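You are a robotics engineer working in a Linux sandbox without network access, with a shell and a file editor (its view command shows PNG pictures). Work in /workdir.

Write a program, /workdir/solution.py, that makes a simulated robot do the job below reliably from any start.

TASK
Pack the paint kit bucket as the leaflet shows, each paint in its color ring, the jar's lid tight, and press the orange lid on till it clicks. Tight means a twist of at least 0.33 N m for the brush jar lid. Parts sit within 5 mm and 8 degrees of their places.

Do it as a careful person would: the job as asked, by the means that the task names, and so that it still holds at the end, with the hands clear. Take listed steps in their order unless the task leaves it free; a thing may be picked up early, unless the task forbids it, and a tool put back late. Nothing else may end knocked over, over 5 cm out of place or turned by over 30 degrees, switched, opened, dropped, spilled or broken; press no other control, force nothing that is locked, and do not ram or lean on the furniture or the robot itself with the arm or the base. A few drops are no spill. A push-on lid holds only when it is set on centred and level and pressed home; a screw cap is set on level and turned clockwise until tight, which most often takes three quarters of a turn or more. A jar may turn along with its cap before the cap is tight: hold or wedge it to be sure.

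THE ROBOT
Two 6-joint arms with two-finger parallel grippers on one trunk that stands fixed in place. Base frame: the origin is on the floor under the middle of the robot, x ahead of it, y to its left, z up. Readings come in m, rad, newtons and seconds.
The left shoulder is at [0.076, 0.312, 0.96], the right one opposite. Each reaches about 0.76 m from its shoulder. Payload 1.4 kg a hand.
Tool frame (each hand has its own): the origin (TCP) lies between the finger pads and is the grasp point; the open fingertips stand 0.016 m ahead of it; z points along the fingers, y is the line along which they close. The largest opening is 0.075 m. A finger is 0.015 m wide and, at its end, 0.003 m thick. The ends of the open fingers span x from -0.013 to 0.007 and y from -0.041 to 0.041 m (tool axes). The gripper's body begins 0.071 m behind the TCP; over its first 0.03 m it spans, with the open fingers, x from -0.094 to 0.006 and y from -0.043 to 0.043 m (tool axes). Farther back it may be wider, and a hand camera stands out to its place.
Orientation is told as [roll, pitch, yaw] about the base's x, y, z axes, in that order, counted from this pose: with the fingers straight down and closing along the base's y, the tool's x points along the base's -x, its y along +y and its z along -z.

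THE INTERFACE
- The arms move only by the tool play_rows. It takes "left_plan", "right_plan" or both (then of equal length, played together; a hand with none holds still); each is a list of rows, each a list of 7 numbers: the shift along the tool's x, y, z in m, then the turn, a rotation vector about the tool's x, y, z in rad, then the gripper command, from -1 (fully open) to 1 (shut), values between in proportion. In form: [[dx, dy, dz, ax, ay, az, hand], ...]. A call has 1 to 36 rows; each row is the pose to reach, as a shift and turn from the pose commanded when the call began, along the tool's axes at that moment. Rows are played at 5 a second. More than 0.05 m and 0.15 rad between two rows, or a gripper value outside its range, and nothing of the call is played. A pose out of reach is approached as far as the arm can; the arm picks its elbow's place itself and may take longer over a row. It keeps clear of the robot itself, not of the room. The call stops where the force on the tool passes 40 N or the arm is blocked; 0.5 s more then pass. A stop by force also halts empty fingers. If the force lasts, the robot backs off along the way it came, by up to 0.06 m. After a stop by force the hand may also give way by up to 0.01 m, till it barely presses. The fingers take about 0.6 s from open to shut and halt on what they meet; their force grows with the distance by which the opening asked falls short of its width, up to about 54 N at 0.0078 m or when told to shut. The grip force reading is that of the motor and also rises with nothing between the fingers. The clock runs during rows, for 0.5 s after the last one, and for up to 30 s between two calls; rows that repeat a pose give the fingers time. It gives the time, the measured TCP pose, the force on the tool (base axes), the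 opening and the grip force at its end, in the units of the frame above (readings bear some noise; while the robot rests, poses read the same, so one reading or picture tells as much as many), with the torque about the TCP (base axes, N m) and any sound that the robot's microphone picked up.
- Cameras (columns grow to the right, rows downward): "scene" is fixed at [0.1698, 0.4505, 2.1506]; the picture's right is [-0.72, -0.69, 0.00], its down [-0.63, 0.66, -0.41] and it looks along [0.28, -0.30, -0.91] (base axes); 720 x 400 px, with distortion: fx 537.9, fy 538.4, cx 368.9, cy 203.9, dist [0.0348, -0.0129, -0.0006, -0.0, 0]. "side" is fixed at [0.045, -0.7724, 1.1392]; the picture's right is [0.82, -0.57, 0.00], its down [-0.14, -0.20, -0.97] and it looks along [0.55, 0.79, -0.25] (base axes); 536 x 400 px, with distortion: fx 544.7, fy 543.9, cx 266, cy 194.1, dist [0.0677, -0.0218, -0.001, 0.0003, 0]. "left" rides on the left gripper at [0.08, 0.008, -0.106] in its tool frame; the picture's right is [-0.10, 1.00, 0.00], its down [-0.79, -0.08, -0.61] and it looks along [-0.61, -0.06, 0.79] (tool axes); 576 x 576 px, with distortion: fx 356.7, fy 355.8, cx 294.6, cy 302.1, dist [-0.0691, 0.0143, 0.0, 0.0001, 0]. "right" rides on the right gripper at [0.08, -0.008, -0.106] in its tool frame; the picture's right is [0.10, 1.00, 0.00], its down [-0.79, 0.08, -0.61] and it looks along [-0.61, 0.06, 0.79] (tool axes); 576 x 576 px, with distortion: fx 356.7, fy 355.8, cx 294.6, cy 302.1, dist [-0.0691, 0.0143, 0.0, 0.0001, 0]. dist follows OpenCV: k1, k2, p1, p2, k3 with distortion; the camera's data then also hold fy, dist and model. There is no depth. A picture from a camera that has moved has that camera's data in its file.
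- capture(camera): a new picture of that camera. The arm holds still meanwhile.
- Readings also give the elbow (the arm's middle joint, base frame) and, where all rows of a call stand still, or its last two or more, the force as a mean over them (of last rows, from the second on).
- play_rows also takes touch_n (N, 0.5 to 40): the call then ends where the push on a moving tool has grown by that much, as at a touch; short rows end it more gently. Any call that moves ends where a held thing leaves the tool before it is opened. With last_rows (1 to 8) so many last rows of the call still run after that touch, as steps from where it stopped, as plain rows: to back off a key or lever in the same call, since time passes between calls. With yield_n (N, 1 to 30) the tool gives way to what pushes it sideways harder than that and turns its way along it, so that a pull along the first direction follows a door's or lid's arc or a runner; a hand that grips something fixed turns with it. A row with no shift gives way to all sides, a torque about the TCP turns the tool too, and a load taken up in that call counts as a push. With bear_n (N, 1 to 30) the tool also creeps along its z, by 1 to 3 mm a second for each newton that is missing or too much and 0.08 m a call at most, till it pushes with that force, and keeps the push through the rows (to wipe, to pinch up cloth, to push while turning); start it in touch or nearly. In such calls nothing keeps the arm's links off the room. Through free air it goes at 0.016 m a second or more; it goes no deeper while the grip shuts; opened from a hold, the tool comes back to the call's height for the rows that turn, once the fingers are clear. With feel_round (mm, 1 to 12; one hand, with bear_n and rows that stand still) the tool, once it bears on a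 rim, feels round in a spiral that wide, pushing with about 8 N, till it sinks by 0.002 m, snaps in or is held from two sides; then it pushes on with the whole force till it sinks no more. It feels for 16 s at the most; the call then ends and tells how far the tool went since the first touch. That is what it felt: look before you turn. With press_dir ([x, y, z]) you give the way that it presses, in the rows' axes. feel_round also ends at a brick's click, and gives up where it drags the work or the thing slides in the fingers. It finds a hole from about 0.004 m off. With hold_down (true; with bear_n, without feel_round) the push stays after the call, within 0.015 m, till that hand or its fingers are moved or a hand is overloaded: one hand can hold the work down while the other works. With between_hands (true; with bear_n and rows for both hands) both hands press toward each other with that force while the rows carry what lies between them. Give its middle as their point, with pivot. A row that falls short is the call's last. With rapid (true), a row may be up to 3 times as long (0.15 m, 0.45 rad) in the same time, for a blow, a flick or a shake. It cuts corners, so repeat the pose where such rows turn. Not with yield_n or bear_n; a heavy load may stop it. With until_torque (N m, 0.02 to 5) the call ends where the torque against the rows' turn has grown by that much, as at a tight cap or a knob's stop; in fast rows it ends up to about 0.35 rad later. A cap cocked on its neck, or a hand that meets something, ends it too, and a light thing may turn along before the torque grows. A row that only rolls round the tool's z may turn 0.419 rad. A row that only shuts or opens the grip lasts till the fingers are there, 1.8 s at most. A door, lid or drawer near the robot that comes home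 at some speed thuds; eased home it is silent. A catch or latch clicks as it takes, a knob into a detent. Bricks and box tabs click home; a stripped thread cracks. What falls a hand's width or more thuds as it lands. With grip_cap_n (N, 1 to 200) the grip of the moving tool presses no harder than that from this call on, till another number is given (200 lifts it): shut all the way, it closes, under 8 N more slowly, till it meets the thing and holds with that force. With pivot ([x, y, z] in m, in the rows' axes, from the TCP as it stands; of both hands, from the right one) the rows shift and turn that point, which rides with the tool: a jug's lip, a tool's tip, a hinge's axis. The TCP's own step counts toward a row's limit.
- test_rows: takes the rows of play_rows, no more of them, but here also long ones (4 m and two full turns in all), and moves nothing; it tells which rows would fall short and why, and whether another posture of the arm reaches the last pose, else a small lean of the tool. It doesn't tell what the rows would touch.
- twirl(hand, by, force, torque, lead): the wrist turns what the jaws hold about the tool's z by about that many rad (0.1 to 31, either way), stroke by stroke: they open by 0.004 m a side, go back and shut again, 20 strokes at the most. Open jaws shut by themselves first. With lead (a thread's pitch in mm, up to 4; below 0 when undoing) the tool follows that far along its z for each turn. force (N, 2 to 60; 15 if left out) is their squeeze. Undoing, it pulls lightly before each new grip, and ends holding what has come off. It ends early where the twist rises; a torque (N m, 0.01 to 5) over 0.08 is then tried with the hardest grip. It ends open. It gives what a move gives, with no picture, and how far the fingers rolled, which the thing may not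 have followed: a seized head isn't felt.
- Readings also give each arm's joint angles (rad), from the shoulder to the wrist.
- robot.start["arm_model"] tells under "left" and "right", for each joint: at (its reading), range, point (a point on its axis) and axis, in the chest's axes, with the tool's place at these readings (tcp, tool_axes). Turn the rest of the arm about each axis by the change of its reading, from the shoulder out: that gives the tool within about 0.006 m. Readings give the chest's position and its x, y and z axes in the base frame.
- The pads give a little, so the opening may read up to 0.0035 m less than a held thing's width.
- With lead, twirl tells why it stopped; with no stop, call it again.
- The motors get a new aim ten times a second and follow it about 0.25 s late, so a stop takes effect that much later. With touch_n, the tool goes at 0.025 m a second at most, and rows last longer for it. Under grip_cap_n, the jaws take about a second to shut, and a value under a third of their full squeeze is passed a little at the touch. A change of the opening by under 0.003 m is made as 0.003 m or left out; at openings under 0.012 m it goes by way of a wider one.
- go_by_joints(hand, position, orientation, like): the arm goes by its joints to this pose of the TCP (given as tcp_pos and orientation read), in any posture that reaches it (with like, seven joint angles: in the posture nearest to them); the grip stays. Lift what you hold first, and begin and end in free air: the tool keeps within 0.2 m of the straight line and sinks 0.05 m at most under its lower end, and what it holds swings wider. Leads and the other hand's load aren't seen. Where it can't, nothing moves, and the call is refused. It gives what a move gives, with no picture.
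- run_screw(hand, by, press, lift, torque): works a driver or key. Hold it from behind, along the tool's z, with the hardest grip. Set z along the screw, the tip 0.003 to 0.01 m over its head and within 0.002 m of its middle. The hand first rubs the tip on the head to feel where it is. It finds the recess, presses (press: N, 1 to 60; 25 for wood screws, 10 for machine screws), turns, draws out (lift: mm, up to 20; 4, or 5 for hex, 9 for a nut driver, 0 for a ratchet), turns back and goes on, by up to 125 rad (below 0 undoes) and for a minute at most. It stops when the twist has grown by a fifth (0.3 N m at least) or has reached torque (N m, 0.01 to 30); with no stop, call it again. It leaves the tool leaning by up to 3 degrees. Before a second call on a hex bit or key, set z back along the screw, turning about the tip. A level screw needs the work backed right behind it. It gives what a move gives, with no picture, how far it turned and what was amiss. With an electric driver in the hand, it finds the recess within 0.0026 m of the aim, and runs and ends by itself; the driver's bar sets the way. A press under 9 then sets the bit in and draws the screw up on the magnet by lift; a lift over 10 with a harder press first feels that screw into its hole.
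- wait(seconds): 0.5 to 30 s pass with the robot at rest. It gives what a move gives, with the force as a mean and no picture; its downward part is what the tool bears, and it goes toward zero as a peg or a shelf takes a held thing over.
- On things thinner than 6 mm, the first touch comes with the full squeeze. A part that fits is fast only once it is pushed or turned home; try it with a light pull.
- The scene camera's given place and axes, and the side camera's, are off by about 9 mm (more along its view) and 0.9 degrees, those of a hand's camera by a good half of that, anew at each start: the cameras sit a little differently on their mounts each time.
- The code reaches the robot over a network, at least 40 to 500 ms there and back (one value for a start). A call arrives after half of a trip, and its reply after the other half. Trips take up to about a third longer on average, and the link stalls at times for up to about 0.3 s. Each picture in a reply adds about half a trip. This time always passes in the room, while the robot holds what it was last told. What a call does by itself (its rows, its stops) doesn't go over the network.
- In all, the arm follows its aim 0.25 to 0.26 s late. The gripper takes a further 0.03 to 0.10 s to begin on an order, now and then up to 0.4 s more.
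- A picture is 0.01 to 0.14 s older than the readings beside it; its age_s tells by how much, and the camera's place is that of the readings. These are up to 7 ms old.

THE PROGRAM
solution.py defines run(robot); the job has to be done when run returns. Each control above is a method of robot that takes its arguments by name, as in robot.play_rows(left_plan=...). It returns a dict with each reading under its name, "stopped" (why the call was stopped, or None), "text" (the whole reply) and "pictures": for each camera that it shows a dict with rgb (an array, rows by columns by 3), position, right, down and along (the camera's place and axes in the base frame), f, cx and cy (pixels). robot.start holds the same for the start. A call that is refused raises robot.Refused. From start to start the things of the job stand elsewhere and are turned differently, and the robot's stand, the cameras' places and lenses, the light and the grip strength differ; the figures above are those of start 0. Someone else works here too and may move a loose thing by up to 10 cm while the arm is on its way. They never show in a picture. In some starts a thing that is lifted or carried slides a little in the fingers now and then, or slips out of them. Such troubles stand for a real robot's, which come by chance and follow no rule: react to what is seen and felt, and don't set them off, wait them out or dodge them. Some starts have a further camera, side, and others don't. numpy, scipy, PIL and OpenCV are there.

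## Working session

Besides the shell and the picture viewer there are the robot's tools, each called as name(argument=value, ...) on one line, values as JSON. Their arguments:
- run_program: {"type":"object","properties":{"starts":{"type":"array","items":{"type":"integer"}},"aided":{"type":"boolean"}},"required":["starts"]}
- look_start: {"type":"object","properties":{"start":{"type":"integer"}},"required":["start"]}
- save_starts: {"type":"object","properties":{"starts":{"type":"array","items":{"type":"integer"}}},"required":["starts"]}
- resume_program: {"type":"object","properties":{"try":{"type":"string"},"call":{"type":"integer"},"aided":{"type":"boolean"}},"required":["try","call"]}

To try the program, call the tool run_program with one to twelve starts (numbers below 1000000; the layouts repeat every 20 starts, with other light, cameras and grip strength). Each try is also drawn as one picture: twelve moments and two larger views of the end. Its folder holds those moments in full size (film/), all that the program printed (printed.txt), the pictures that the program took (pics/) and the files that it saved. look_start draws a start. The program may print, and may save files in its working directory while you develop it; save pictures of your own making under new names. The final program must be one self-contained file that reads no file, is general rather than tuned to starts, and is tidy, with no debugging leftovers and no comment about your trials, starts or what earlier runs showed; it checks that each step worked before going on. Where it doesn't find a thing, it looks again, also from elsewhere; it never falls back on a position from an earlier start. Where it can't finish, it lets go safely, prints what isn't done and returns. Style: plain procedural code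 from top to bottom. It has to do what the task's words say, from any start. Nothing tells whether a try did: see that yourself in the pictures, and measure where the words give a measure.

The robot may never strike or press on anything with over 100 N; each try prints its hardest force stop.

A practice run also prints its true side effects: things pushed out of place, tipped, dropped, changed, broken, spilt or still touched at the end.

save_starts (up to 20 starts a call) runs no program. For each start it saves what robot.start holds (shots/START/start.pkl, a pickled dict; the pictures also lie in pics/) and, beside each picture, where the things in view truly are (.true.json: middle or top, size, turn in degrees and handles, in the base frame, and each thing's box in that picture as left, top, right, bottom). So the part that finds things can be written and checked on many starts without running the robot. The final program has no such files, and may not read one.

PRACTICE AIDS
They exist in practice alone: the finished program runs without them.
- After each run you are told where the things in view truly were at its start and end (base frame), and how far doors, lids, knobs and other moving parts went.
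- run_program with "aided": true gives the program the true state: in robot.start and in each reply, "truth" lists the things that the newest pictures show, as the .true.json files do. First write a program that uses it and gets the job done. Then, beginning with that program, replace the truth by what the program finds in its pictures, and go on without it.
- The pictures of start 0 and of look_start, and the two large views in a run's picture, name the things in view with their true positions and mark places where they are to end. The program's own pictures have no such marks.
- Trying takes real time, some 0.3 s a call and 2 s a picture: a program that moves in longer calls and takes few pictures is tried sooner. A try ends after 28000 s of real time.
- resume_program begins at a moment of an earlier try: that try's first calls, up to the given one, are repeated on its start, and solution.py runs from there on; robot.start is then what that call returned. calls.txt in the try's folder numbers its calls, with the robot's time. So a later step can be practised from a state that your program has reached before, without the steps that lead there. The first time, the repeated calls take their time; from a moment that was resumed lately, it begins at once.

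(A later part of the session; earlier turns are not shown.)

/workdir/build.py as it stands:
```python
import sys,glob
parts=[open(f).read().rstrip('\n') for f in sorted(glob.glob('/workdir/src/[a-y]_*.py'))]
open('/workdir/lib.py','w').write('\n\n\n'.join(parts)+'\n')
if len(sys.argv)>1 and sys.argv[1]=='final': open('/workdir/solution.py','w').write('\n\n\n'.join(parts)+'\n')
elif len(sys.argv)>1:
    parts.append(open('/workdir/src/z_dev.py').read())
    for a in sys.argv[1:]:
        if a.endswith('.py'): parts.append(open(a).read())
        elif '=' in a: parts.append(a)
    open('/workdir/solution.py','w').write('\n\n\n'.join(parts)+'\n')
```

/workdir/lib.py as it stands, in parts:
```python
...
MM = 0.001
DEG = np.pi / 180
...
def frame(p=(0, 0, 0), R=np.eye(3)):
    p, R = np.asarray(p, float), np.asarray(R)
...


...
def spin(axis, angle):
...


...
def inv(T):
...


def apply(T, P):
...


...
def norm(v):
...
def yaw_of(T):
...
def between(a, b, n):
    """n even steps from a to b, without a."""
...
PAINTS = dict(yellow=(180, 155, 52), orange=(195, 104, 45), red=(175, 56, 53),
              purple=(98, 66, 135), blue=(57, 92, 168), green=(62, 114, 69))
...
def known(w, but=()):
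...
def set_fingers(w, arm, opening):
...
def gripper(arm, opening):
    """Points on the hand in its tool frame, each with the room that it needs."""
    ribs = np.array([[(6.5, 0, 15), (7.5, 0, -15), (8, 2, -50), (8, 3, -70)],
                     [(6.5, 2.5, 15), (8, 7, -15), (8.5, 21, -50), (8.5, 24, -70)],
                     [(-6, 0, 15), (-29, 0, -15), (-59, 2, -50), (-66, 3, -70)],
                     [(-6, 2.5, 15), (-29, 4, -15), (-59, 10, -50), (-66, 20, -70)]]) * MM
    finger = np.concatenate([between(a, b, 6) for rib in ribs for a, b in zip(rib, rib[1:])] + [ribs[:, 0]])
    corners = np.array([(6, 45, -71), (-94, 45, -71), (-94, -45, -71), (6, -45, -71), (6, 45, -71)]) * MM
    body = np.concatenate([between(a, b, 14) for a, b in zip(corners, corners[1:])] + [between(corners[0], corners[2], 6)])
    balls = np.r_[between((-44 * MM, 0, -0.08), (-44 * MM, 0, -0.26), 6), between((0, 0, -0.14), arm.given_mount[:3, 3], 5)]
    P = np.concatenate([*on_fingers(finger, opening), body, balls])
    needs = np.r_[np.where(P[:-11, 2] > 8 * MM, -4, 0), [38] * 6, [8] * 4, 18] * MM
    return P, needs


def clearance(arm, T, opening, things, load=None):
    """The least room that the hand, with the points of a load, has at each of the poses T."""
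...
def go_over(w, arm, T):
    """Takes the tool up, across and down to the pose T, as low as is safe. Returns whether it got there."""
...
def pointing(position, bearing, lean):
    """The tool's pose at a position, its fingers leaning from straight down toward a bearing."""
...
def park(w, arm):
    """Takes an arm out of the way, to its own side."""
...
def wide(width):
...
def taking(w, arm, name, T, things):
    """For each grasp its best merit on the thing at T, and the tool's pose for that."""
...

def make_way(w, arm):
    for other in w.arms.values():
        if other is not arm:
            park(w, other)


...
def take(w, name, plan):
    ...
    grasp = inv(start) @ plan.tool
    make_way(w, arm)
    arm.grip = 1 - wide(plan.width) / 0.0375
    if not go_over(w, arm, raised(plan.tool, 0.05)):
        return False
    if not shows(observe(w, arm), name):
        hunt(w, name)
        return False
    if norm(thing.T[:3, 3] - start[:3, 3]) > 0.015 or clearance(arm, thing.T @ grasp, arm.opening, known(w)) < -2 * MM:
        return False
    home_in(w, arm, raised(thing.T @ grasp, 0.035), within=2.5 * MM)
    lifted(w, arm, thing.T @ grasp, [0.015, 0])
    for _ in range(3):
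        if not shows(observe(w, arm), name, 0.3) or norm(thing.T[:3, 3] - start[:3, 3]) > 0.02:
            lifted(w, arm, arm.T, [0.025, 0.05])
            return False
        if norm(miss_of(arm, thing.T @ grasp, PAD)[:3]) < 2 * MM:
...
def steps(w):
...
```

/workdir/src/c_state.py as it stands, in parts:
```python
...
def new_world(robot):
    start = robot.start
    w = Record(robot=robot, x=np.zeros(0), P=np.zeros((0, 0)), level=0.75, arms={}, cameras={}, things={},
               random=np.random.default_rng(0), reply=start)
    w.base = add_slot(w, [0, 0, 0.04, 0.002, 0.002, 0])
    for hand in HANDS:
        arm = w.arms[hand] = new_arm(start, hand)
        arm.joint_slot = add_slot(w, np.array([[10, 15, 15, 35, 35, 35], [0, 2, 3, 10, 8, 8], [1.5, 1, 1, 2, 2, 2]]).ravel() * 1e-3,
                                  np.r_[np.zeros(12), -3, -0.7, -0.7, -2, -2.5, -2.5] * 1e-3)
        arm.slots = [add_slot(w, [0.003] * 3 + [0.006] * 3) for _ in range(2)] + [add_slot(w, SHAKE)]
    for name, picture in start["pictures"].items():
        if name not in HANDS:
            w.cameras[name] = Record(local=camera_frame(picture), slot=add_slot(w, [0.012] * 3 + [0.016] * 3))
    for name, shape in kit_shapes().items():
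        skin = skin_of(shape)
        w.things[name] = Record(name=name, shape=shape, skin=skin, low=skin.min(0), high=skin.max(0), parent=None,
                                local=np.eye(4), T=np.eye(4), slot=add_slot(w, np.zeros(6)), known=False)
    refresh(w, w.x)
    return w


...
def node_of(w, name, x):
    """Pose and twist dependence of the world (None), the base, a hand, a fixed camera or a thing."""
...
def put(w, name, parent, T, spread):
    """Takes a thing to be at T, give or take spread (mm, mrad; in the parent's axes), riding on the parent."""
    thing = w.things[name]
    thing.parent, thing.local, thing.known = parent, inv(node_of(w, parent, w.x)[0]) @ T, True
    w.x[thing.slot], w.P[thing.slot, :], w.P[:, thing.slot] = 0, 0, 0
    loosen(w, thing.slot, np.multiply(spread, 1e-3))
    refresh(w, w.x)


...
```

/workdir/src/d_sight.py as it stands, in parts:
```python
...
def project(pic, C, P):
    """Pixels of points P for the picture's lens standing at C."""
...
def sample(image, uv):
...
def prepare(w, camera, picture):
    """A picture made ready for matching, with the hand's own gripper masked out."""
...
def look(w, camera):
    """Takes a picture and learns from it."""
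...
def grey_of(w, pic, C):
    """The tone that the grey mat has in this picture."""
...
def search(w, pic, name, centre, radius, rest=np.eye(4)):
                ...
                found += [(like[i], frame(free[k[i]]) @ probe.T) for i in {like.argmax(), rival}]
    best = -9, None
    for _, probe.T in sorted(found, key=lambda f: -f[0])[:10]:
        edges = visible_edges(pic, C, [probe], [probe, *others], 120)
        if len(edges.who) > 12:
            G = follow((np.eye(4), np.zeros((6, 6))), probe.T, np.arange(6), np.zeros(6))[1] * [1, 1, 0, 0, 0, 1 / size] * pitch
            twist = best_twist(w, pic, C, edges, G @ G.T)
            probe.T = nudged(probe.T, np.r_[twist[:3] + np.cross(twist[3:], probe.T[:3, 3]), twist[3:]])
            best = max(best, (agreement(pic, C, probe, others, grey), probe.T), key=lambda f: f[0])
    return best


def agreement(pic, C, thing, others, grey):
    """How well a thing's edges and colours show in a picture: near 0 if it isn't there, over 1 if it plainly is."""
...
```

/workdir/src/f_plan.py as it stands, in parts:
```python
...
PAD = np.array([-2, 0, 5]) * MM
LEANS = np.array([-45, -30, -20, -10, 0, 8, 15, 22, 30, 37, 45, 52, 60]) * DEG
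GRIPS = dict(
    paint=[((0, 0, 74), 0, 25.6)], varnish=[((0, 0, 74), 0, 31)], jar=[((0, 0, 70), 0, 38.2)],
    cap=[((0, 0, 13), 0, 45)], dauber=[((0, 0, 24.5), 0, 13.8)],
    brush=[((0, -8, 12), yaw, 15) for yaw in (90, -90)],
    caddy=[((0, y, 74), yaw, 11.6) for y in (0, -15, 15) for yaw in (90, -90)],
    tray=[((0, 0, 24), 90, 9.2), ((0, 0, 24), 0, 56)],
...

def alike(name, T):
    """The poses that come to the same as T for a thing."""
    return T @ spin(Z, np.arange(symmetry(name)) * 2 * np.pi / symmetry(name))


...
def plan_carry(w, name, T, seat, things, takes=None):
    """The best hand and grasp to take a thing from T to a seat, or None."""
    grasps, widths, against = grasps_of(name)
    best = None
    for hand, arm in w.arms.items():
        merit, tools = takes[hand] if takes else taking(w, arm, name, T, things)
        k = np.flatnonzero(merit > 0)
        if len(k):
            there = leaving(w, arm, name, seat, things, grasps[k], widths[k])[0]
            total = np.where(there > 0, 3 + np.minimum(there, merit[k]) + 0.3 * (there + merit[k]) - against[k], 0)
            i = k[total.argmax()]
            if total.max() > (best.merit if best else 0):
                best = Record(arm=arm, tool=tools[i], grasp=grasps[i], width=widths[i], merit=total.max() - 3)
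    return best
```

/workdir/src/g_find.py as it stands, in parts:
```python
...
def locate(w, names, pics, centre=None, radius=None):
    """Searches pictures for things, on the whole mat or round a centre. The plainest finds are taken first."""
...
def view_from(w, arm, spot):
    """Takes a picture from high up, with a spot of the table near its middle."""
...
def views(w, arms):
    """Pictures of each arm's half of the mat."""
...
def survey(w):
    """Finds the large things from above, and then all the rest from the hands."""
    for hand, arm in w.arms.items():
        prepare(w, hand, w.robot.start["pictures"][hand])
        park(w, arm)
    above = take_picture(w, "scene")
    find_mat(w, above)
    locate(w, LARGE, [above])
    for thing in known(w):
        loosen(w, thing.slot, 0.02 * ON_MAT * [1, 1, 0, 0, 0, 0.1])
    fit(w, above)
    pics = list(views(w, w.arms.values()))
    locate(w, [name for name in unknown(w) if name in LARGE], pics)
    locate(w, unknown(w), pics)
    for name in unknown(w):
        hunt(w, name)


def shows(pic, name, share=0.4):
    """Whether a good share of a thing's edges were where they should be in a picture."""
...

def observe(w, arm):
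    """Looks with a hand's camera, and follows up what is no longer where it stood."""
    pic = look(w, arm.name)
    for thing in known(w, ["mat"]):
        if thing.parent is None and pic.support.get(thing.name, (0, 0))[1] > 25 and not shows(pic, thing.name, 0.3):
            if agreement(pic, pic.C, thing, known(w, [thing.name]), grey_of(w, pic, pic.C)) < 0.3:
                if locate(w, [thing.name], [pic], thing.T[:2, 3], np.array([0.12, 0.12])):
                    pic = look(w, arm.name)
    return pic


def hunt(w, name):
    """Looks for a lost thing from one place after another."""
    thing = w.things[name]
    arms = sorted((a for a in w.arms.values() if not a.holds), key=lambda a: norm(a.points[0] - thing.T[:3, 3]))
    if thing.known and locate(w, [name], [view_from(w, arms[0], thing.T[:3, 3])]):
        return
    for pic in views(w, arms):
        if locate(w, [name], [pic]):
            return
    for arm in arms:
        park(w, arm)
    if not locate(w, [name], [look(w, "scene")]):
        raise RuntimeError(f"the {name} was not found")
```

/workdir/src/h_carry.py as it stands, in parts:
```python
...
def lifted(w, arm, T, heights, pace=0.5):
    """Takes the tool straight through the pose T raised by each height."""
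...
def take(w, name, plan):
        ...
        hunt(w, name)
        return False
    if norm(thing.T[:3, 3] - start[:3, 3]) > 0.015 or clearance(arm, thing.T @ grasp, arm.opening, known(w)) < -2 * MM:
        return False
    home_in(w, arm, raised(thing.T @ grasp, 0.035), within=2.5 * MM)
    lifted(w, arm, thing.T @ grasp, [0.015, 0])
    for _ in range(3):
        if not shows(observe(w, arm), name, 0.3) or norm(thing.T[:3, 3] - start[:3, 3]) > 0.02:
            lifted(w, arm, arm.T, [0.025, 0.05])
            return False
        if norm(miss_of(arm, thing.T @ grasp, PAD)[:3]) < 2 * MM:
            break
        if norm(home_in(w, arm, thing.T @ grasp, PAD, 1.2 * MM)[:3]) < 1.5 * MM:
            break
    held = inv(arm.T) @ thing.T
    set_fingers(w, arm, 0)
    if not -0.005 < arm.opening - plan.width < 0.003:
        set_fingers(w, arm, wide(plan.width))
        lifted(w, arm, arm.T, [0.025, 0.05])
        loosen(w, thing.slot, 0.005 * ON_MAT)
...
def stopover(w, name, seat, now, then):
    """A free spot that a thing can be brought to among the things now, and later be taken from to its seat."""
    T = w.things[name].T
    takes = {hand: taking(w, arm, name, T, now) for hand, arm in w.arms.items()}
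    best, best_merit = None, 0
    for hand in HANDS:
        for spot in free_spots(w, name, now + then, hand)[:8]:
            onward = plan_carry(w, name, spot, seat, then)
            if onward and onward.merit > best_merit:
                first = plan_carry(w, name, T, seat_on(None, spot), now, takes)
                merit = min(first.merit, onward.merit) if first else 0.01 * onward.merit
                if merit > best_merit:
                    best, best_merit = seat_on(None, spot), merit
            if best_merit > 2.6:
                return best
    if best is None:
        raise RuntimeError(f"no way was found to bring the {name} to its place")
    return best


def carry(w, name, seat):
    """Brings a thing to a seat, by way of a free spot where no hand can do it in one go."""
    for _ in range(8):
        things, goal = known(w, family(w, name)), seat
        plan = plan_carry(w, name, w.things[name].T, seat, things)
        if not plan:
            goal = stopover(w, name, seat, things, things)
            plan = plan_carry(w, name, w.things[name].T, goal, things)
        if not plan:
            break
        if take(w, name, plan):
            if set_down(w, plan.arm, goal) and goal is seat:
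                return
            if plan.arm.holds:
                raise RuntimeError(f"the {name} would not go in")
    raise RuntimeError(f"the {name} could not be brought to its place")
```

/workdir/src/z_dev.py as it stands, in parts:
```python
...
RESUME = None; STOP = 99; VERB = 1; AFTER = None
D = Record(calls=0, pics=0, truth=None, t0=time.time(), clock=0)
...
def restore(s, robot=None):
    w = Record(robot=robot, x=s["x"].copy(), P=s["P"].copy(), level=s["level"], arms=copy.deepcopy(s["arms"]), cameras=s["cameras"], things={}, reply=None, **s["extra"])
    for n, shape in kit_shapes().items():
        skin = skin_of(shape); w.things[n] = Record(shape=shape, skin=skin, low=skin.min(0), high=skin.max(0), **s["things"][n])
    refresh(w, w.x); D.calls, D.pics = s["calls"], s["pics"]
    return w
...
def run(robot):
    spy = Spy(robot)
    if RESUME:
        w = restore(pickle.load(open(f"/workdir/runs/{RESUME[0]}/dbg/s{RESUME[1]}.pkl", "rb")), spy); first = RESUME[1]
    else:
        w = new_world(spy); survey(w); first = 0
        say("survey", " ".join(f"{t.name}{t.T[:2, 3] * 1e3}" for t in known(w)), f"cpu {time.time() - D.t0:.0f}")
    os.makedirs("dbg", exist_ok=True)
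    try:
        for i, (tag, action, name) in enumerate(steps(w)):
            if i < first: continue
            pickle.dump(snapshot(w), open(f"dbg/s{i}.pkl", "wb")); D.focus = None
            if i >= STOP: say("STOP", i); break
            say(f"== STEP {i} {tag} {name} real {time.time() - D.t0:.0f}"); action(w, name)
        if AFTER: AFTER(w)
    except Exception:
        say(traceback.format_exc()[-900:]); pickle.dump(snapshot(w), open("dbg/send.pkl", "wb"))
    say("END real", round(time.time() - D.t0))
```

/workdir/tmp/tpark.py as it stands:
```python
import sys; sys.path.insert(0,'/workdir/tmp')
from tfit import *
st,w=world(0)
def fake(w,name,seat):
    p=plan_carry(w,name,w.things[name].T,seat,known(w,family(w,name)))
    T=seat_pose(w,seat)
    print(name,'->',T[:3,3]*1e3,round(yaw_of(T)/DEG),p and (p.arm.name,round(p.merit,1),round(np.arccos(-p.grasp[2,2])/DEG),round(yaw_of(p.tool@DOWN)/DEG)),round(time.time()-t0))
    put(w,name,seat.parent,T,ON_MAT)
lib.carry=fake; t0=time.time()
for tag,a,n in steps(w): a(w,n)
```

```bash
cd /workdir; python - <<'E'
def sub(f,a,b,n=1):
    s=open(f).read(); assert s.count(a)>=1,(f,a); open(f,'w').write(s.replace(a,b) if n==0 else s.replace(a,b,n))
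sub('src/f_plan.py',"""            total = np.where(there > 0, 3 + np.minimum(there, merit[k]) + 0.3 * (there + merit[k]) - against[k], 0)
            i = k[total.argmax()]
            if total.max() > (best.merit if best else 0):
                best = Record(arm=arm, tool=tools[i], grasp=grasps[i], width=widths[i], merit=total.max() - 3)""","""            total = np.where(there > 0, 1 + np.minimum(there, merit[k]) + 0.3 * (there + merit[k]) - against[k], 0)
            i = k[total.argmax()]
            if total.max() > (best.merit if best else 0):
                best = Record(arm=arm, tool=tools[i], grasp=grasps[i], width=widths[i], merit=total.max())""")
sub('src/h_carry.py',"best_merit > 2.6","best_merit > 3.6")
E
cat > sub.py <<'E'
def sub(f,a,b,n=1):
    f='/workdir/src/'+f if '/' not in f else f
    s=open(f).read(); assert s.count(a)>=1,(f,a); open(f,'w').write(s.replace(a,b) if n==0 else s.replace(a,b,n))
E
python build.py dev STOP=1 VERB=2; python tmp/tpark.py | tr -d ' ' | sed 's/np.float64//' | tr '\n' ' '
```

```text
cap->[417.9-420.30.]0('right',(3.5),30,45)8 brush1->[411.9-252.30.]0('right',(4.1),0,90)10 brush2->[453.9131.70.]90('left',(3.3),22,-90)12 dauber1->[483.9-432.30.]0('right',(4.2),8,0)17 dauber2->[411.9-360.30.]0('right',(4.2),8,-30)22 bucket->[455.-30.0.]0('left',(3.9),37,0)28 caddy->[455.-30.2.5]0('right',(4.0),15,90)28 jar->[419.-98.6.5]0('left',(3.8),20,75)28 cap->[419.-98.70.5]0('right',(2.8),10,0)29 varnish->[493.-98.6.5]0('left',(4.0),30,0)29 yellow->[416.-53.6.5]0('left',(4.0),10,-30)30 orange->[416.-7.6.5]0('left',(4.2),8,0)31 red->[416.39.6.5]0('left',(4.0),0,0)32 purple->[494.-53.6.5]0('left',(4.0),30,0)32 blue->[494.-7.6.5]0('left',(4.1),22,0)33 green->[494.39.6.5]0('left',(4.0),22,0)34 tray->[455.-30.96.]0('right',(3.4),37,0)34 brush1->[501.-30.99.]0('right',(2.6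),22,90)34 brush2->[409.-30.99.]0('left',(3.2),8,0)34 dauber1->[455.36.99.]0('right',(3.9),20,60)34 dauber2->[455.-96.99.]0('right',(4.2),8,0)35 lid->[455.-30.126.]0None35 
```

run_program(starts=[0], aided=true)

```text
start 0: the program ran to its end; ended at 112 s after 35 calls; force stops 0; side effects: none; picture: runs/010_start0/film.png
truly, at the start (base frame, m): paint caddy middle [0.505, -0.29, 0.791], turned -90.0 degrees; travel paint middle [0.455, 0.253, 0.79], turned -16.0 degrees; travel paint middle [0.525, 0.385, 0.79], turned 95.0 degrees; travel paint middle [0.455, 0.385, 0.79], turned -90.0 degrees; travel paint middle [0.525, 0.253, 0.79], turned 169.0 degrees; travel paint middle [0.455, 0.187, 0.79], turned 21.0 degrees; travel paint middle [0.455, 0.319, 0.79], turned -53.0 degrees; varnish bottle middle [0.525, 0.319, 0.79], turned -10.0 degrees; brush jar middle [0.525, 0.187, 0.787], turned -90.0 degrees; brush tray middle [0.68, -0.295, 0.766], turned -90.0 degrees; short foam brush middle [0.445, -0.01, 0.757], turned -90.0 degrees; sponge dauber middle [0.45, -0.14, 0.764], turned -90.0 degrees; short foam brush middle [0.5, -0.01, 0.757], turned -90.0 degrees; sponge dauber middle [0.515, -0.14, 0.764], turned -90.0 degrees; brush jar lid middle [0.455, 0.13, 0.757], turned -90.0 degrees; paint kit lid middle [0.665, 0.285, 0.768], turned -90.0 degrees
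truly, at the end (base frame, m): paint caddy middle [0.505, -0.29, 0.791], turned -90.0 degrees; travel paint middle [0.455, 0.253, 0.79], turned -16.0 degrees; travel paint middle [0.525, 0.385, 0.79], turned 95.0 degrees; travel paint middle [0.455, 0.385, 0.79], turned -90.0 degrees; travel paint middle [0.525, 0.253, 0.79], turned 169.0 degrees; travel paint middle [0.464, 0.199, 0.79], turned 22.0 degrees; travel paint middle [0.455, 0.319, 0.79], turned -53.0 degrees; varnish bottle middle [0.525, 0.319, 0.79], turned -10.0 degrees; brush jar middle [0.525, 0.187, 0.787], turned -90.0 degrees; brush tray middle [0.68, -0.295, 0.766], turned -90.0 degrees; short foam brush middle [0.445, -0.01, 0.757], turned -90.0 degrees; sponge dauber middle [0.45, -0.14, 0.764], turned -90.0 degrees; short foam brush middle [0.5, -0.01, 0.757], turned -90.0 degrees; sponge dauber middle [0.515, -0.14, 0.764], turned -90.0 degrees; brush jar lid middle [0.414, -0.42, 0.757], turned -135.0 degrees; paint kit lid middle [0.665, 0.285, 0.768], turned -90.0 degrees
[2 4s] locate -> ['lid', 'bucket', 'caddy', 'tray']
[4 26s]   look 2 l all 0.58 low:
[6 29s]   look 3 l all 0.72 low:
[9 36s]   look 4 r all 0.88 low:
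[11 40s]   look 5 r all 0.82 low:
[11 40s] locate -> []
[11 40s] locate -> ['cap', 'red', 'dauber 2', 'dauber 1', 'blue', 'orange', 'green', 'varnish', 'yellow', 'brush 1', 'purple', 'jar', 'brush 2']
[11 40s] survey mat[583.7 -10.3] lid[663.4 279.5] caddy[ 496.2 -295.1] tray[ 671.3 -301.9] bucket[625.1 -10.7] cap[449.6 125.5] brush 1[499.3  -3.5] brush 2[448.4  -8.4] dauber 1[ 453.6 -138.5] dauber 2[ 507.4 -145.1] green[528.3 254.8] blue[458.5 188.7] purple[451.  323.3] red[458.3 254.9] orange[522.1 389.6] yellow[451.3 389.6] varnish[521.  322.9] jar[527.6 188.6] cpu 80
[11 40s] == STEP 0 room for the bucket cap real 80
[11 40s] take cap at [449.6 125.5   0. ] right merit 3.7 lean 22 bearing 45
[14 75s]   look 6 r all 0.73 low:lid0.4/48 | cap 0.81/73 err [-2.4  1.9  0.8] tilt 0.0/0
[18 82s]   home [  4.2   6.8 -11.6  11.9  -8.9 -12.9] -> [ 1.5  1.4 -0.6  6.2 -7.2  5.1] 4
[20 84s]   look 7 r all 0.65 low:blue0.1/30,lid0.3/22 | cap 0.71/73 err [-2.4  2.   1.7] tilt 0.0/0
[22 88s]   home [-2.3 -0.7 -1.3  0.7  4.  -8.8] -> [-0.3  0.5 -0.8 -1.   5.2  3.9] 2
[23 90s] take -> True
[23 90s] set cap w 43.6 on None [ 408.6 -423.7    0. ]
[27 102s]   look 8 r all 0.77 low: | cap 0.68/47 err [-6.7 -3.4  2.5] tilt 1.2/2
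[28 104s]   home [ -0.2  -3.7  -2.7 -16.5 -13.   -0.2] -> [ 0.7  0.7  0.6 -1.9 -4.5  1.4] 1
[30 106s]   look 9 r all 0.71 low: | cap 0.68/47 err [-6.7 -3.2  2.9] tilt 0.2/0
[35 112s]   look 10 r all 0.77 low: | cap 0.88/74 err [-7.5 -3.6  3.9] tilt 0.0/0
[35 112s] set_down -> True
[35 112s] STOP 1
[35 112s] END real 141
```

```bash
cd /workdir; cat > m.py <<'E'
import sys,glob,cv2,numpy as np
# usage: m.py run n1 n2 ... [crop=x0,y0,x1,y1] [k=scale] [raw]
run=glob.glob(f'/workdir/runs/{int(sys.argv[1]):03d}_*'+''.join(a[2:] for a in sys.argv if a.startswith('s=')))[0]; crop=None;k=None;ims=[];cols=3
for a in sys.argv[2:]:
    if a.startswith('crop='): crop=[int(v) for v in a[5:].split(',')]
    if a.startswith('k='): k=float(a[2:])
    if a.startswith('c='): cols=int(a[2:])
for a in sys.argv[2:]:
    if a.isdigit():
        if 'raw' in sys.argv:
            import pickle; sys.path.insert(0,'/workdir'); im=cv2.imdecode(pickle.load(open(f'{run}/dbg/p{int(a):03d}.pkl','rb'))['picture']['rgb'],1)[...,::-1].copy()
        else: im=cv2.imread(f'{run}/dbg/p{int(a):03d}.jpg')
        if crop: im=im[crop[1]:crop[3],crop[0]:crop[2]]
        elif im.shape[0]==576: im=im[:500]
        im=cv2.resize(im,None,fx=k or .8,fy=k or .8,interpolation=cv2.INTER_AREA if (k or .8)<1 else cv2.INTER_CUBIC); cv2.putText(im,a,(4,16),0,.5,(0,255,255),1); ims.append(im)
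h=max(i.shape[0] for i in ims); w=max(i.shape[1] for i in ims); ims=[np.pad(i,((0,h-i.shape[0]),(0,w-i.shape[1]),(0,0))) for i in ims]
cols=min(cols,len(ims)); ims+=[ims[0]*0]*(-len(ims)%cols)
cv2.imwrite('/workdir/tmp/a.png',np.vstack([np.hstack(ims[i:i+cols]) for i in range(0,len(ims),cols)]))
E
ls runs/010_start0 runs/010_start0/film; python m.py 10 2 3 4 6 7 9; cat runs/010_start0/calls.txt | sed -n 12,24p | cut -c1-200
```

```text
runs/010_start0:
calls.txt
dbg
film
film.png
pics
printed.txt
solution.py

runs/010_start0/film:
00_0s.png
01_4s.png
02_26s.png
03_34s.png
04_40s.png
05_73s.png
06_84s.png
07_90s.png
08_99s.png
09_104s.png
10_110s.png
11_112s.png
12 72.9 s play_rows
13 74.6 s play_rows
14 74.8 s capture
15 77.5 s play_rows
16 79.0 s play_rows
17 80.7 s play_rows
18 82.3 s play_rows
19 84.2 s play_rows
20 84.4 s capture
21 86.9 s play_rows
22 88.4 s play_rows
23 89.9 s play_rows
24 93.1 s play_rows
```

View /workdir/tmp/a.png

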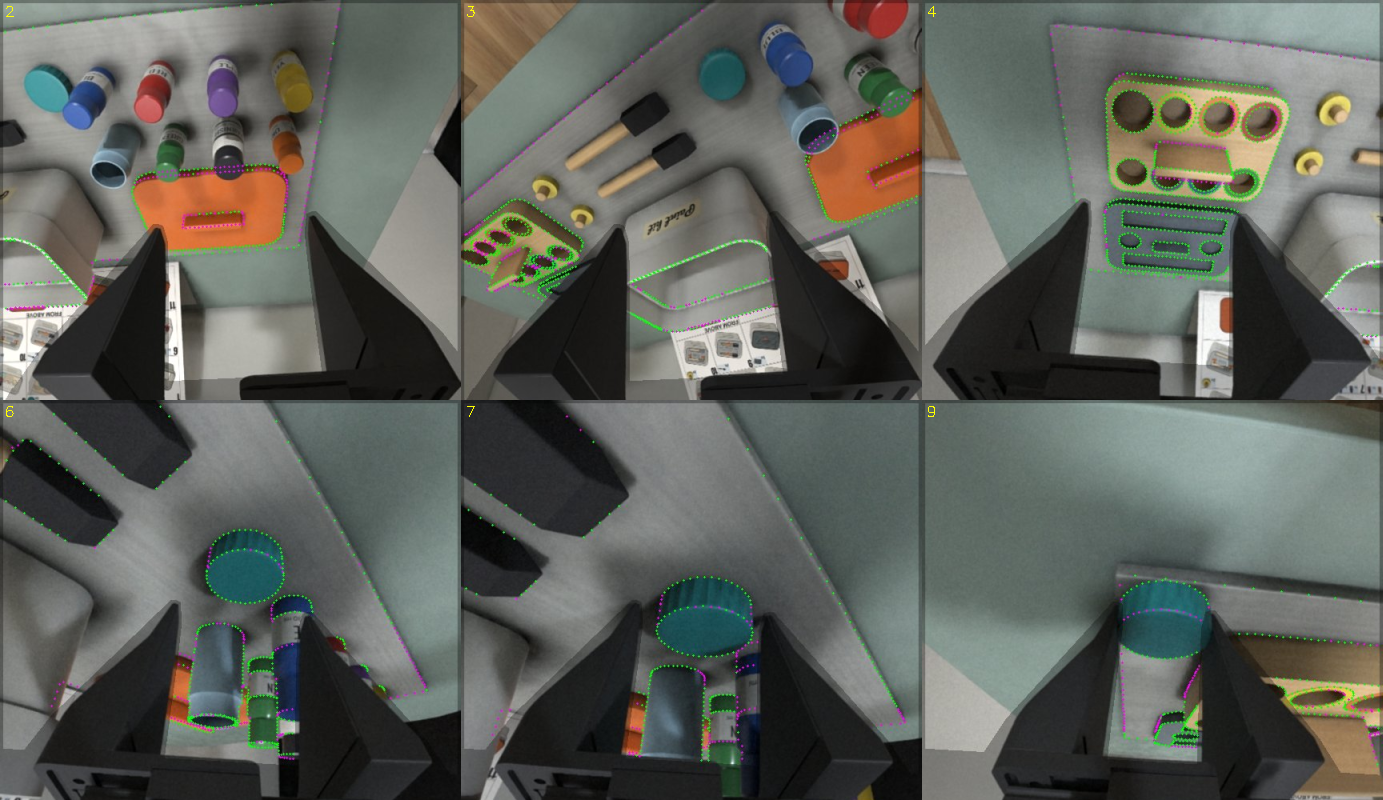

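```bash
cd /workdir; python - <<'E'
from sub import sub
sub('e_move.py',"""    finger = np.concatenate([between(a, b, 6) for rib in ribs for a, b in zip(rib, rib[1:])] + [ribs[:, 0]])
""","""    ribs = np.concatenate([ribs[:2], *between(ribs[:2], ribs[2:], 4)])
    finger = np.concatenate([between(a, b, 4) for rib in ribs for a, b in zip(rib, rib[1:])] + [ribs[:, 0]])
""")
sub('h_carry.py',"""    make_way(w, arm)
    arm.grip = 1""","""    space = min(clearance(arm, plan.tool, wide(plan.width), known(w)), 6 * MM)
    make_way(w, arm)
    arm.grip = 1""")
sub('h_carry.py',"clearance(arm, thing.T @ grasp, arm.opening, known(w)) < -2 * MM","clearance(arm, thing.T @ grasp, wide(plan.width), known(w)) < space - 1.5 * MM")
E
python build.py dev STOP=17 VERB=1 "RESUME=('010_start0',0)"; python -c "
from lib import *
print(list(enumerate(n for _,_,n in steps(None))))"
```

```text
[(0, 'cap'), (1, 'brush 1'), (2, 'brush 2'), (3, 'dauber 1'), (4, 'dauber 2'), (5, 'jar'), (6, 'varnish'), (7, 'yellow'), (8, 'orange'), (9, 'red'), (10, 'purple'), (11, 'blue'), (12, 'green'), (13, 'bucket'), (14, 'caddy'), (15, 'jar'), (16, 'cap'), (17, 'varnish'), (18, 'yellow'), (19, 'orange'), (20, 'red'), (21, 'purple'), (22, 'blue'), (23, 'green'), (24, 'tray'), (25, 'brush 1'), (26, 'brush 2'), (27, 'dauber 1'), (28, 'dauber 2'), (29, 'lid')]
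```

resume_program(try="010_start0", call=11, aided=true)

```text
start 0: the program ran to its end; ended at 122 s after 34 calls; force stops 0; side effects: none; picture: runs/011_start0/film.png
truly, at the start (base frame, m): paint caddy middle [0.505, -0.29, 0.791], turned -90.0 degrees; travel paint middle [0.455, 0.253, 0.79], turned -16.0 degrees; travel paint middle [0.525, 0.385, 0.79], turned 95.0 degrees; travel paint middle [0.455, 0.385, 0.79], turned -90.0 degrees; travel paint middle [0.525, 0.253, 0.79], turned 169.0 degrees; travel paint middle [0.455, 0.187, 0.79], turned 21.0 degrees; travel paint middle [0.455, 0.319, 0.79], turned -53.0 degrees; varnish bottle middle [0.525, 0.319, 0.79], turned -10.0 degrees; brush jar middle [0.525, 0.187, 0.787], turned -90.0 degrees; brush tray middle [0.68, -0.295, 0.766], turned -90.0 degrees; short foam brush middle [0.445, -0.01, 0.757], turned -90.0 degrees; sponge dauber middle [0.45, -0.14, 0.764], turned -90.0 degrees; short foam brush middle [0.5, -0.01, 0.757], turned -90.0 degrees; sponge dauber middle [0.515, -0.14, 0.764], turned -90.0 degrees; brush jar lid middle [0.455, 0.13, 0.757], turned -90.0 degrees; paint kit lid middle [0.665, 0.285, 0.768], turned -90.0 degrees
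truly, at the end (base frame, m): paint caddy middle [0.505, -0.29, 0.791], turned -90.0 degrees; travel paint middle [0.455, 0.253, 0.79], turned -16.0 degrees; travel paint middle [0.525, 0.385, 0.79], turned 95.0 degrees; travel paint middle [0.455, 0.385, 0.79], turned -90.0 degrees; travel paint middle [0.525, 0.253, 0.79], turned 169.0 degrees; travel paint middle [0.455, 0.187, 0.79], turned 21.0 degrees; travel paint middle [0.455, 0.319, 0.79], turned -53.0 degrees; varnish bottle middle [0.525, 0.319, 0.79], turned -10.0 degrees; brush jar middle [0.525, 0.187, 0.787], turned -90.0 degrees; brush tray middle [0.68, -0.295, 0.766], turned -90.0 degrees; short foam brush middle [0.445, -0.01, 0.757], turned -90.0 degrees; sponge dauber middle [0.45, -0.14, 0.764], turned -90.0 degrees; short foam brush middle [0.529, 0.04, 0.757], turned -88.0 degrees; sponge dauber middle [0.515, -0.14, 0.764], turned -90.0 degrees; brush jar lid middle [0.414, -0.422, 0.757], turned -136.0 degrees; paint kit lid middle [0.665, 0.285, 0.768], turned -90.0 degrees
[11 0s] == STEP 0 room for the bucket cap real 19
[11 0s] take cap at [449.6 125.5   0. ] right merit 3.7 lean 22 bearing 45
[14 59s]   look 6 r all 0.73 low: | cap 0.81/74 err [-2.   1.9  0.4] tilt 0.0/0
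[14 59s] take -> False
[14 59s] take cap at [453.  131.4   0. ] right merit 3.5 lean 30 bearing 45
[18 66s]   look 7 r all 0.70 low:yellow0.4/43 | cap 0.81/73 err [-2.4  1.1  1.3] tilt 0.0/0
[21 70s]   look 8 r all 0.70 low:blue0.4/29 | cap 0.70/73 err [-2.4  1.2  3. ] tilt 0.0/0
[22 72s] take -> True
[22 72s] set cap w 43.6 on None [ 408.6 -423.7    0. ]
[26 84s]   look 9 r all 0.71 low: | cap 0.69/48 err [-6.2 -2.   2.7] tilt 1.3/1
[29 88s]   look 10 r all 0.66 low: | cap 0.69/49 err [-5.7 -1.9  2.1] tilt 0.4/1
[34 94s]   look 11 r all 0.72 low: | cap 0.73/74 err [-6.4 -2.2  2.9] tilt 0.0/0
[34 94s] set_down -> True
[34 94s] == STEP 1 room for the bucket brush 1 real 84
[34 94s] take brush 1 at [497.1 -11.6  -0.1] right merit 3.7 lean 8 bearing 89
[38 107s]   look 12 r all 0.62 low:bucket0.4/22,jar0.3/25 | brush 1 0.56/103 err [-3.8 -1.2  2.1] tilt 0.0/0
[43 115s]   look 13 r all 0.26 low:brush 10.0/103 | brush 1 0.01/103 err [51.1 -1.3  3.2] tilt 0.0/0
[43 115s] locate -> ['brush 1']
[44 115s]   look 14 r all 0.52 low: | brush 1 0.59/22 err [-5.3 85.9  3.1] tilt 0.0/0
[45 122s] take -> False
[45 122s] Traceback (most recent call last):
  File "solution.py", line 1473, in run
    say(f"== STEP {i} {tag} {name} real {time.time() - D.t0:.0f}"); action(w, name)
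                                                                    ~~~~~~^^^^^^^^^
  File "solution.py", line 1371, in clear_for_bucket
    carry(w, name, stopover(w, name, seat, known(w, [name]), then))
    ~~~~~^^^^^^^^^^^^^^^^^^^^^^^^^^^^^^^^^^^^^^^^^^^^^^^^^^^^^^^^^^
  File "solution.py", line 1335, in carry
    raise RuntimeError(f"the {name} could not be brought to its place")
RuntimeError: the brush 1 could not be brought to its place

[45 122s] END real 117
```

```bash
cd /workdir; python - <<'E'
from sub import sub
s=open('src/f_plan.py').read()
a=s.index('GRIPS = dict('); b=s.index('def alike')
s=s[:a]+'''GRIPS = dict(  # the point between the pads, the bearing and sideways slant of the fingers, and the width there
    paint=[((0, 0, 74), 0, 0, 25.6)], varnish=[((0, 0, 74), 0, 0, 31)], jar=[((0, 0, 70), 0, 0, 38.2)],
    cap=[((0, 0, 13), 0, 0, 45)], dauber=[((0, 0, 24.5), 0, 0, 13.8)],
    brush=[((x, -8, z), yaw, slant, 15) for yaw in (90, -90)
           for x, z, slant in ((0, 12, 0), (2, 13.6, 20), (-2, 13.6, -20), (3.5, 14.6, 28), (-3.5, 14.6, -28))],
    caddy=[((0, y, 74), yaw, 0, 11.6) for y in (0, -15, 15) for yaw in (90, -90)],
    tray=[((0, 0, 24), 90, 0, 9.2), ((0, 0, 24), 0, 0, 56)],
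    lid=[((0, y, 28), 90, 0, 12) for y in (0, -15, 15)],
    bucket=[((x, -108, 120), yaw, 0, 2.8) for x in (0, -20, 20) for yaw in (0, 180)]
    + [((-78, 0, 120), yaw, 0, 2.8) for yaw in (90, -90)])


def grasps_of(name):
    """Each way to hold a thing: the tool's pose in the thing's frame, the width there, and what speaks against it."""
    grasps, widths, against = [], [], []
    for point, yaw, slant, width in GRIPS["paint" if name in PAINTS else name.split()[0]]:
        grasps.append(frame(np.multiply(point, MM)) @ spin(Y, slant * DEG) @ pointing(np.zeros(3), yaw * DEG, LEANS) @ frame(-PAD))
        widths.append(np.full(len(LEANS), width * MM))
        against.append((name != "bucket") * abs(point[1]) / 100 + abs(slant) / 40 + 0.5 * np.abs(LEANS - 5 * DEG))
    return np.concatenate(grasps), np.concatenate(widths), np.concatenate(against)


'''+s[b:]
open('src/f_plan.py','w').write(s)
sub('z_dev.py','spy); first = RESUME[1]','spy); first = RESUME[-1]')
E
python build.py dev STOP=17 VERB=1 "RESUME=('011_start0','end',1)"
```

```text
(no output)
```

resume_program(try="011_start0", call=45, aided=true)

```text
start 0: the program ran to its end; ended at 122 s after 0 calls; force stops 0; side effects: none; picture: runs/012_start0/film.png
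truly, at the start (base frame, m): paint caddy middle [0.505, -0.29, 0.791], turned -90.0 degrees; travel paint middle [0.455, 0.253, 0.79], turned -16.0 degrees; travel paint middle [0.525, 0.385, 0.79], turned 95.0 degrees; travel paint middle [0.455, 0.385, 0.79], turned -90.0 degrees; travel paint middle [0.525, 0.253, 0.79], turned 169.0 degrees; travel paint middle [0.455, 0.187, 0.79], turned 21.0 degrees; travel paint middle [0.455, 0.319, 0.79], turned -53.0 degrees; varnish bottle middle [0.525, 0.319, 0.79], turned -10.0 degrees; brush jar middle [0.525, 0.187, 0.787], turned -90.0 degrees; brush tray middle [0.68, -0.295, 0.766], turned -90.0 degrees; short foam brush middle [0.445, -0.01, 0.757], turned -90.0 degrees; sponge dauber middle [0.45, -0.14, 0.764], turned -90.0 degrees; short foam brush middle [0.5, -0.01, 0.757], turned -90.0 degrees; sponge dauber middle [0.515, -0.14, 0.764], turned -90.0 degrees; brush jar lid middle [0.455, 0.13, 0.757], turned -90.0 degrees; paint kit lid middle [0.665, 0.285, 0.768], turned -90.0 degrees
truly, at the end (base frame, m): paint caddy middle [0.505, -0.29, 0.791], turned -90.0 degrees; travel paint middle [0.455, 0.253, 0.79], turned -16.0 degrees; travel paint middle [0.525, 0.385, 0.79], turned 95.0 degrees; travel paint middle [0.455, 0.385, 0.79], turned -90.0 degrees; travel paint middle [0.525, 0.253, 0.79], turned 169.0 degrees; travel paint middle [0.455, 0.187, 0.79], turned 21.0 degrees; travel paint middle [0.455, 0.319, 0.79], turned -53.0 degrees; varnish bottle middle [0.525, 0.319, 0.79], turned -10.0 degrees; brush jar middle [0.525, 0.187, 0.787], turned -90.0 degrees; brush tray middle [0.68, -0.295, 0.766], turned -90.0 degrees; short foam brush middle [0.445, -0.01, 0.757], turned -90.0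 degrees; sponge dauber middle [0.45, -0.14, 0.764], turned -90.0 degrees; short foam brush middle [0.529, 0.04, 0.757], turned -88.0 degrees; sponge dauber middle [0.515, -0.14, 0.764], turned -90.0 degrees; brush jar lid middle [0.414, -0.422, 0.757], turned -136.0 degrees; paint kit lid middle [0.665, 0.285, 0.768], turned -90.0 degrees
[45 0s] == STEP 1 room for the bucket brush 1 real 56
[45 0s] Traceback (most recent call last):
  File "solution.py", line 1477, in run
    say(f"== STEP {i} {tag} {name} real {time.time() - D.t0:.0f}"); action(w, name)
                                                                    ~~~~~~^^^^^^^^^
  File "solution.py", line 1375, in clear_for_bucket
    carry(w, name, stopover(w, name, seat, known(w, [name]), then))
    ~~~~~^^^^^^^^^^^^^^^^^^^^^^^^^^^^^^^^^^^^^^^^^^^^^^^^^^^^^^^^^^
  File "solution.py", line 1339, in carry
    raise RuntimeError(f"the {name} could not be brought to its place")
RuntimeError: the brush 1 could not be brought to its place

[45 0s] END real 67
```

```bash
cd /workdir; cat > off.py <<'E'
import sys,glob,subprocess,os
parts=[open(f).read() for f in sorted(glob.glob('/workdir/src/[a-y]_*.py'))]+[open('/workdir/src/z_dev.py').read()]
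open('/workdir/devlib.py','w').write('\n\n'.join(parts)); sys.path.insert(0,'/workdir')
from devlib import *
import devlib
def rundir(run,s=''): return sorted(glob.glob(f'/workdir/runs/{run:03d}_start{s}*'))[0]
def load(run,key,s=''):
    return restore(pickle.load(open(f'{rundir(run,s)}/dbg/s{key}.pkl','rb')))
def loadpic(run,n,s=''):
    S=pickle.load(open(f'{rundir(run,s)}/dbg/p{n:03d}.pkl','rb')); S['P']=S['P'].astype(float); w=restore(S); D.truth=S['truth']
    p=dict(S['picture']); p['rgb']=cv2.imdecode(p['rgb'],1); return w,prepare(w,S['camera'],p)
def save(ims,cols=3):
    h=max(i.shape[0] for i in ims); w=max(i.shape[1] for i in ims); ims=[np.pad(i,((0,h-i.shape[0]),(0,w-i.shape[1]),(0,0))) for i in ims]
    cols=min(cols,len(ims)); ims+=[ims[0]*0]*(-len(ims)%cols)
    cv2.imwrite('/workdir/tmp/a.png',np.vstack([np.hstack(ims[i:i+cols]) for i in range(0,len(ims),cols)])[...,::-1])
E
cat > tmp/t1.py <<'E'
import sys; sys.path.insert(0,'/workdir')
from off import *
w=load(11,'end'); n='brush 1'
for t in known(w): print(t.name,t.T[:3,3]*1e3,round(yaw_of(t.T)/DEG),end='; ')
print()
for h,arm in w.arms.items():
    m,tools=taking(w,arm,n,w.things[n].T,known(w,[n])); print(m.reshape(10,-1).max(1))
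    print([(clearance(arm,tools,wide(.015),[w.things['mat'],t]).reshape(10,-1).max(1)*1e3) for t in (w.things['bucket'],w.things[n],w.things['mat'])])
E
python tmp/t1.py; python m.py 11 12 13 14
```

```text
mat [585.   -7.4  -0. ] 0; lid [663.4 283.2  -0.1] -1; caddy [ 499.2 -292.7   -0. ] 0; tray [ 674.3 -298.5   -0. ] 0; bucket [626.6  -7.5   0.3] 0; cap [ 407.8 -424.8   -0. ] -45; brush 1 [524.1 125.4   0. ] -178; brush 2 [441.1 -11.2   0.3] -1; dauber 1 [ 453.6 -138.5    0. ] 0; dauber 2 [ 507.4 -145.1    0. ] -3; green [525.1 255.3  -0.2] -4; blue [453.8 189.2  -0.1] -4; purple [455.  324.2  -0. ] 1; red [454.4 257.   -0. ] 0; orange [522.1 389.6  -0. ] -3; yellow [455.8 390.6  -0. ] -3; varnish [523.  318.9  -0.1] 3; jar [524.6 188.1   0.4] 7; 
[-1.   1.3 -1.   1.1 -1.  -1.  -1.  -1.  -1.  -1. ]
[array([ 2.9,  1.7, -0.8,  0.9, -1.3,  6. ,  1.7,  0.4,  0.9, -0.7]), array([6. , 1.7, 1.7, 0.9, 0.9, 6. , 1.7, 1.7, 0.9, 0.9]), array([6. , 1.7, 1.7, 0.9, 0.9, 6. , 1.7, 1.7, 0.9, 0.9])]
[-1. -1. -1. -1. -1. -1. -1. -1. -1. -1.]
[array([ 2.9,  1.7, -0.8,  0.9, -1.3,  5. ,  1.7,  0.4,  0.9, -0.7]), array([6. , 1.7, 1.7, 0.9, 0.9, 6. , 1.7, 1.7, 0.9, 0.9]), array([6. , 1.7, 1.7, 0.9, 0.9, 6. , 1.7, 1.7, 0.9, 0.9])]
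```

View /workdir/tmp/a.png

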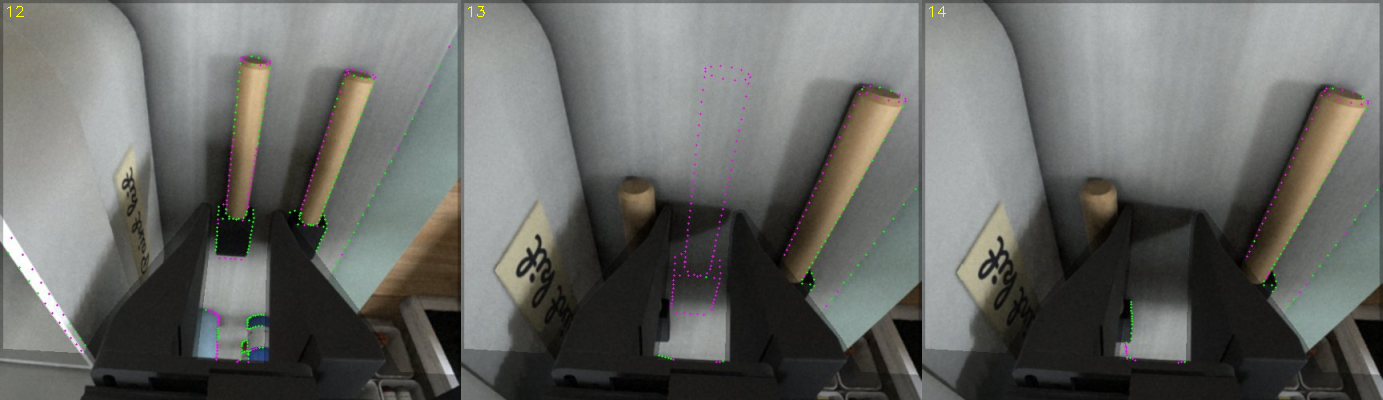

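```bash
cd /workdir; python - <<'E'
from sub import sub
s=open('src/g_find.py').read()
a=s.index('def observe(w, arm)')
s=s[:a]+'''def observe(w, arm):
    """Looks with a hand's camera, and notes what is no longer where it stood."""
    pic = look(w, arm.name)
    for thing in known(w, ["mat"]):
        if thing.parent is None and pic.support.get(thing.name, (0, 0))[1] > 25 and not shows(pic, thing.name, 0.25):
            thing.doubted |= agreement(pic, pic.C, thing, known(w, [thing.name]), grey_of(w, pic, pic.C)) < 0.25
    return pic


def hunt(w, name):
    """Looks for a lost thing from one place after another."""
    thing = w.things[name]
    arms = sorted((a for a in w.arms.values() if not a.holds), key=lambda a: norm(a.points[0] - thing.T[:3, 3]))
    if thing.known:
        pic = view_from(w, arms[0], thing.T[:3, 3])
        if shows(pic, name, 0.5) or locate(w, [name], [pic], thing.T[:2, 3], np.array([0.12, 0.12])):
            thing.doubted = False
            look(w, arms[0].name)
            return
    for pic in views(w, arms):
        if locate(w, [name], [pic]):
            return
    for arm in arms:
        park(w, arm)
    if not locate(w, [name], [look(w, "scene")]):
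        raise RuntimeError(f"the {name} was not found")


def settle_doubts(w):
    for thing in known(w):
        if thing.doubted:
            hunt(w, thing.name)
'''
s=s.replace('''    make_way(w, arm)
    go_over(w, arm, pointing(np.r_[stand, 0.235], np.arctan2(*toward[::-1]), 12 * DEG))
''','''    make_way(w, arm)
    go_over(w, arm, pointing(np.r_[stand, 0.235], np.arctan2(*toward[::-1]), 12 * DEG))
    if arm.opening < 0.07:
        set_fingers(w, arm, 0.075)
''')
open('src/g_find.py','w').write(s)
sub('c_state.py','known=False)','known=False, doubted=False)')
sub('c_state.py','thing.parent, thing.local, thing.known = parent, inv(node_of(w, parent, w.x)[0]) @ T, True','thing.parent, thing.local = parent, inv(node_of(w, parent, w.x)[0]) @ T\n    thing.known, thing.doubted = True, False')
sub('d_sight.py',"""            best = max(best, (agreement(pic, C, probe, others, grey), probe.T), key=lambda f: f[0])""","""            in_view = sample(pic.clear, project(pic, C, apply(probe.T, probe.skin))).mean()
            best = max(best, (min(1, in_view / 0.7) * agreement(pic, C, probe, others, grey), probe.T), key=lambda f: f[0])""")
sub('h_carry.py',"""        hunt(w, name)
        return False
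""","""        thing.doubted = True
        return False
""")
sub('h_carry.py',"""    for _ in range(8):
""","""    for _ in range(8):
        settle_doubts(w)
""")
sub('h_carry.py',"""            lifted(w, arm, arm.T, [0.025, 0.05])
            return False
        if norm(miss""","""            lifted(w, arm, arm.T, [0.025, 0.05])
            thing.doubted = True
            return False
        if norm(miss""")
sub('z_dev.py','**s["things"][n])','**{"doubted": False, **s["things"][n]})')
E
python build.py dev STOP=17 VERB=1 "RESUME=('011_start0',1)"
```

```text
(no output)
```

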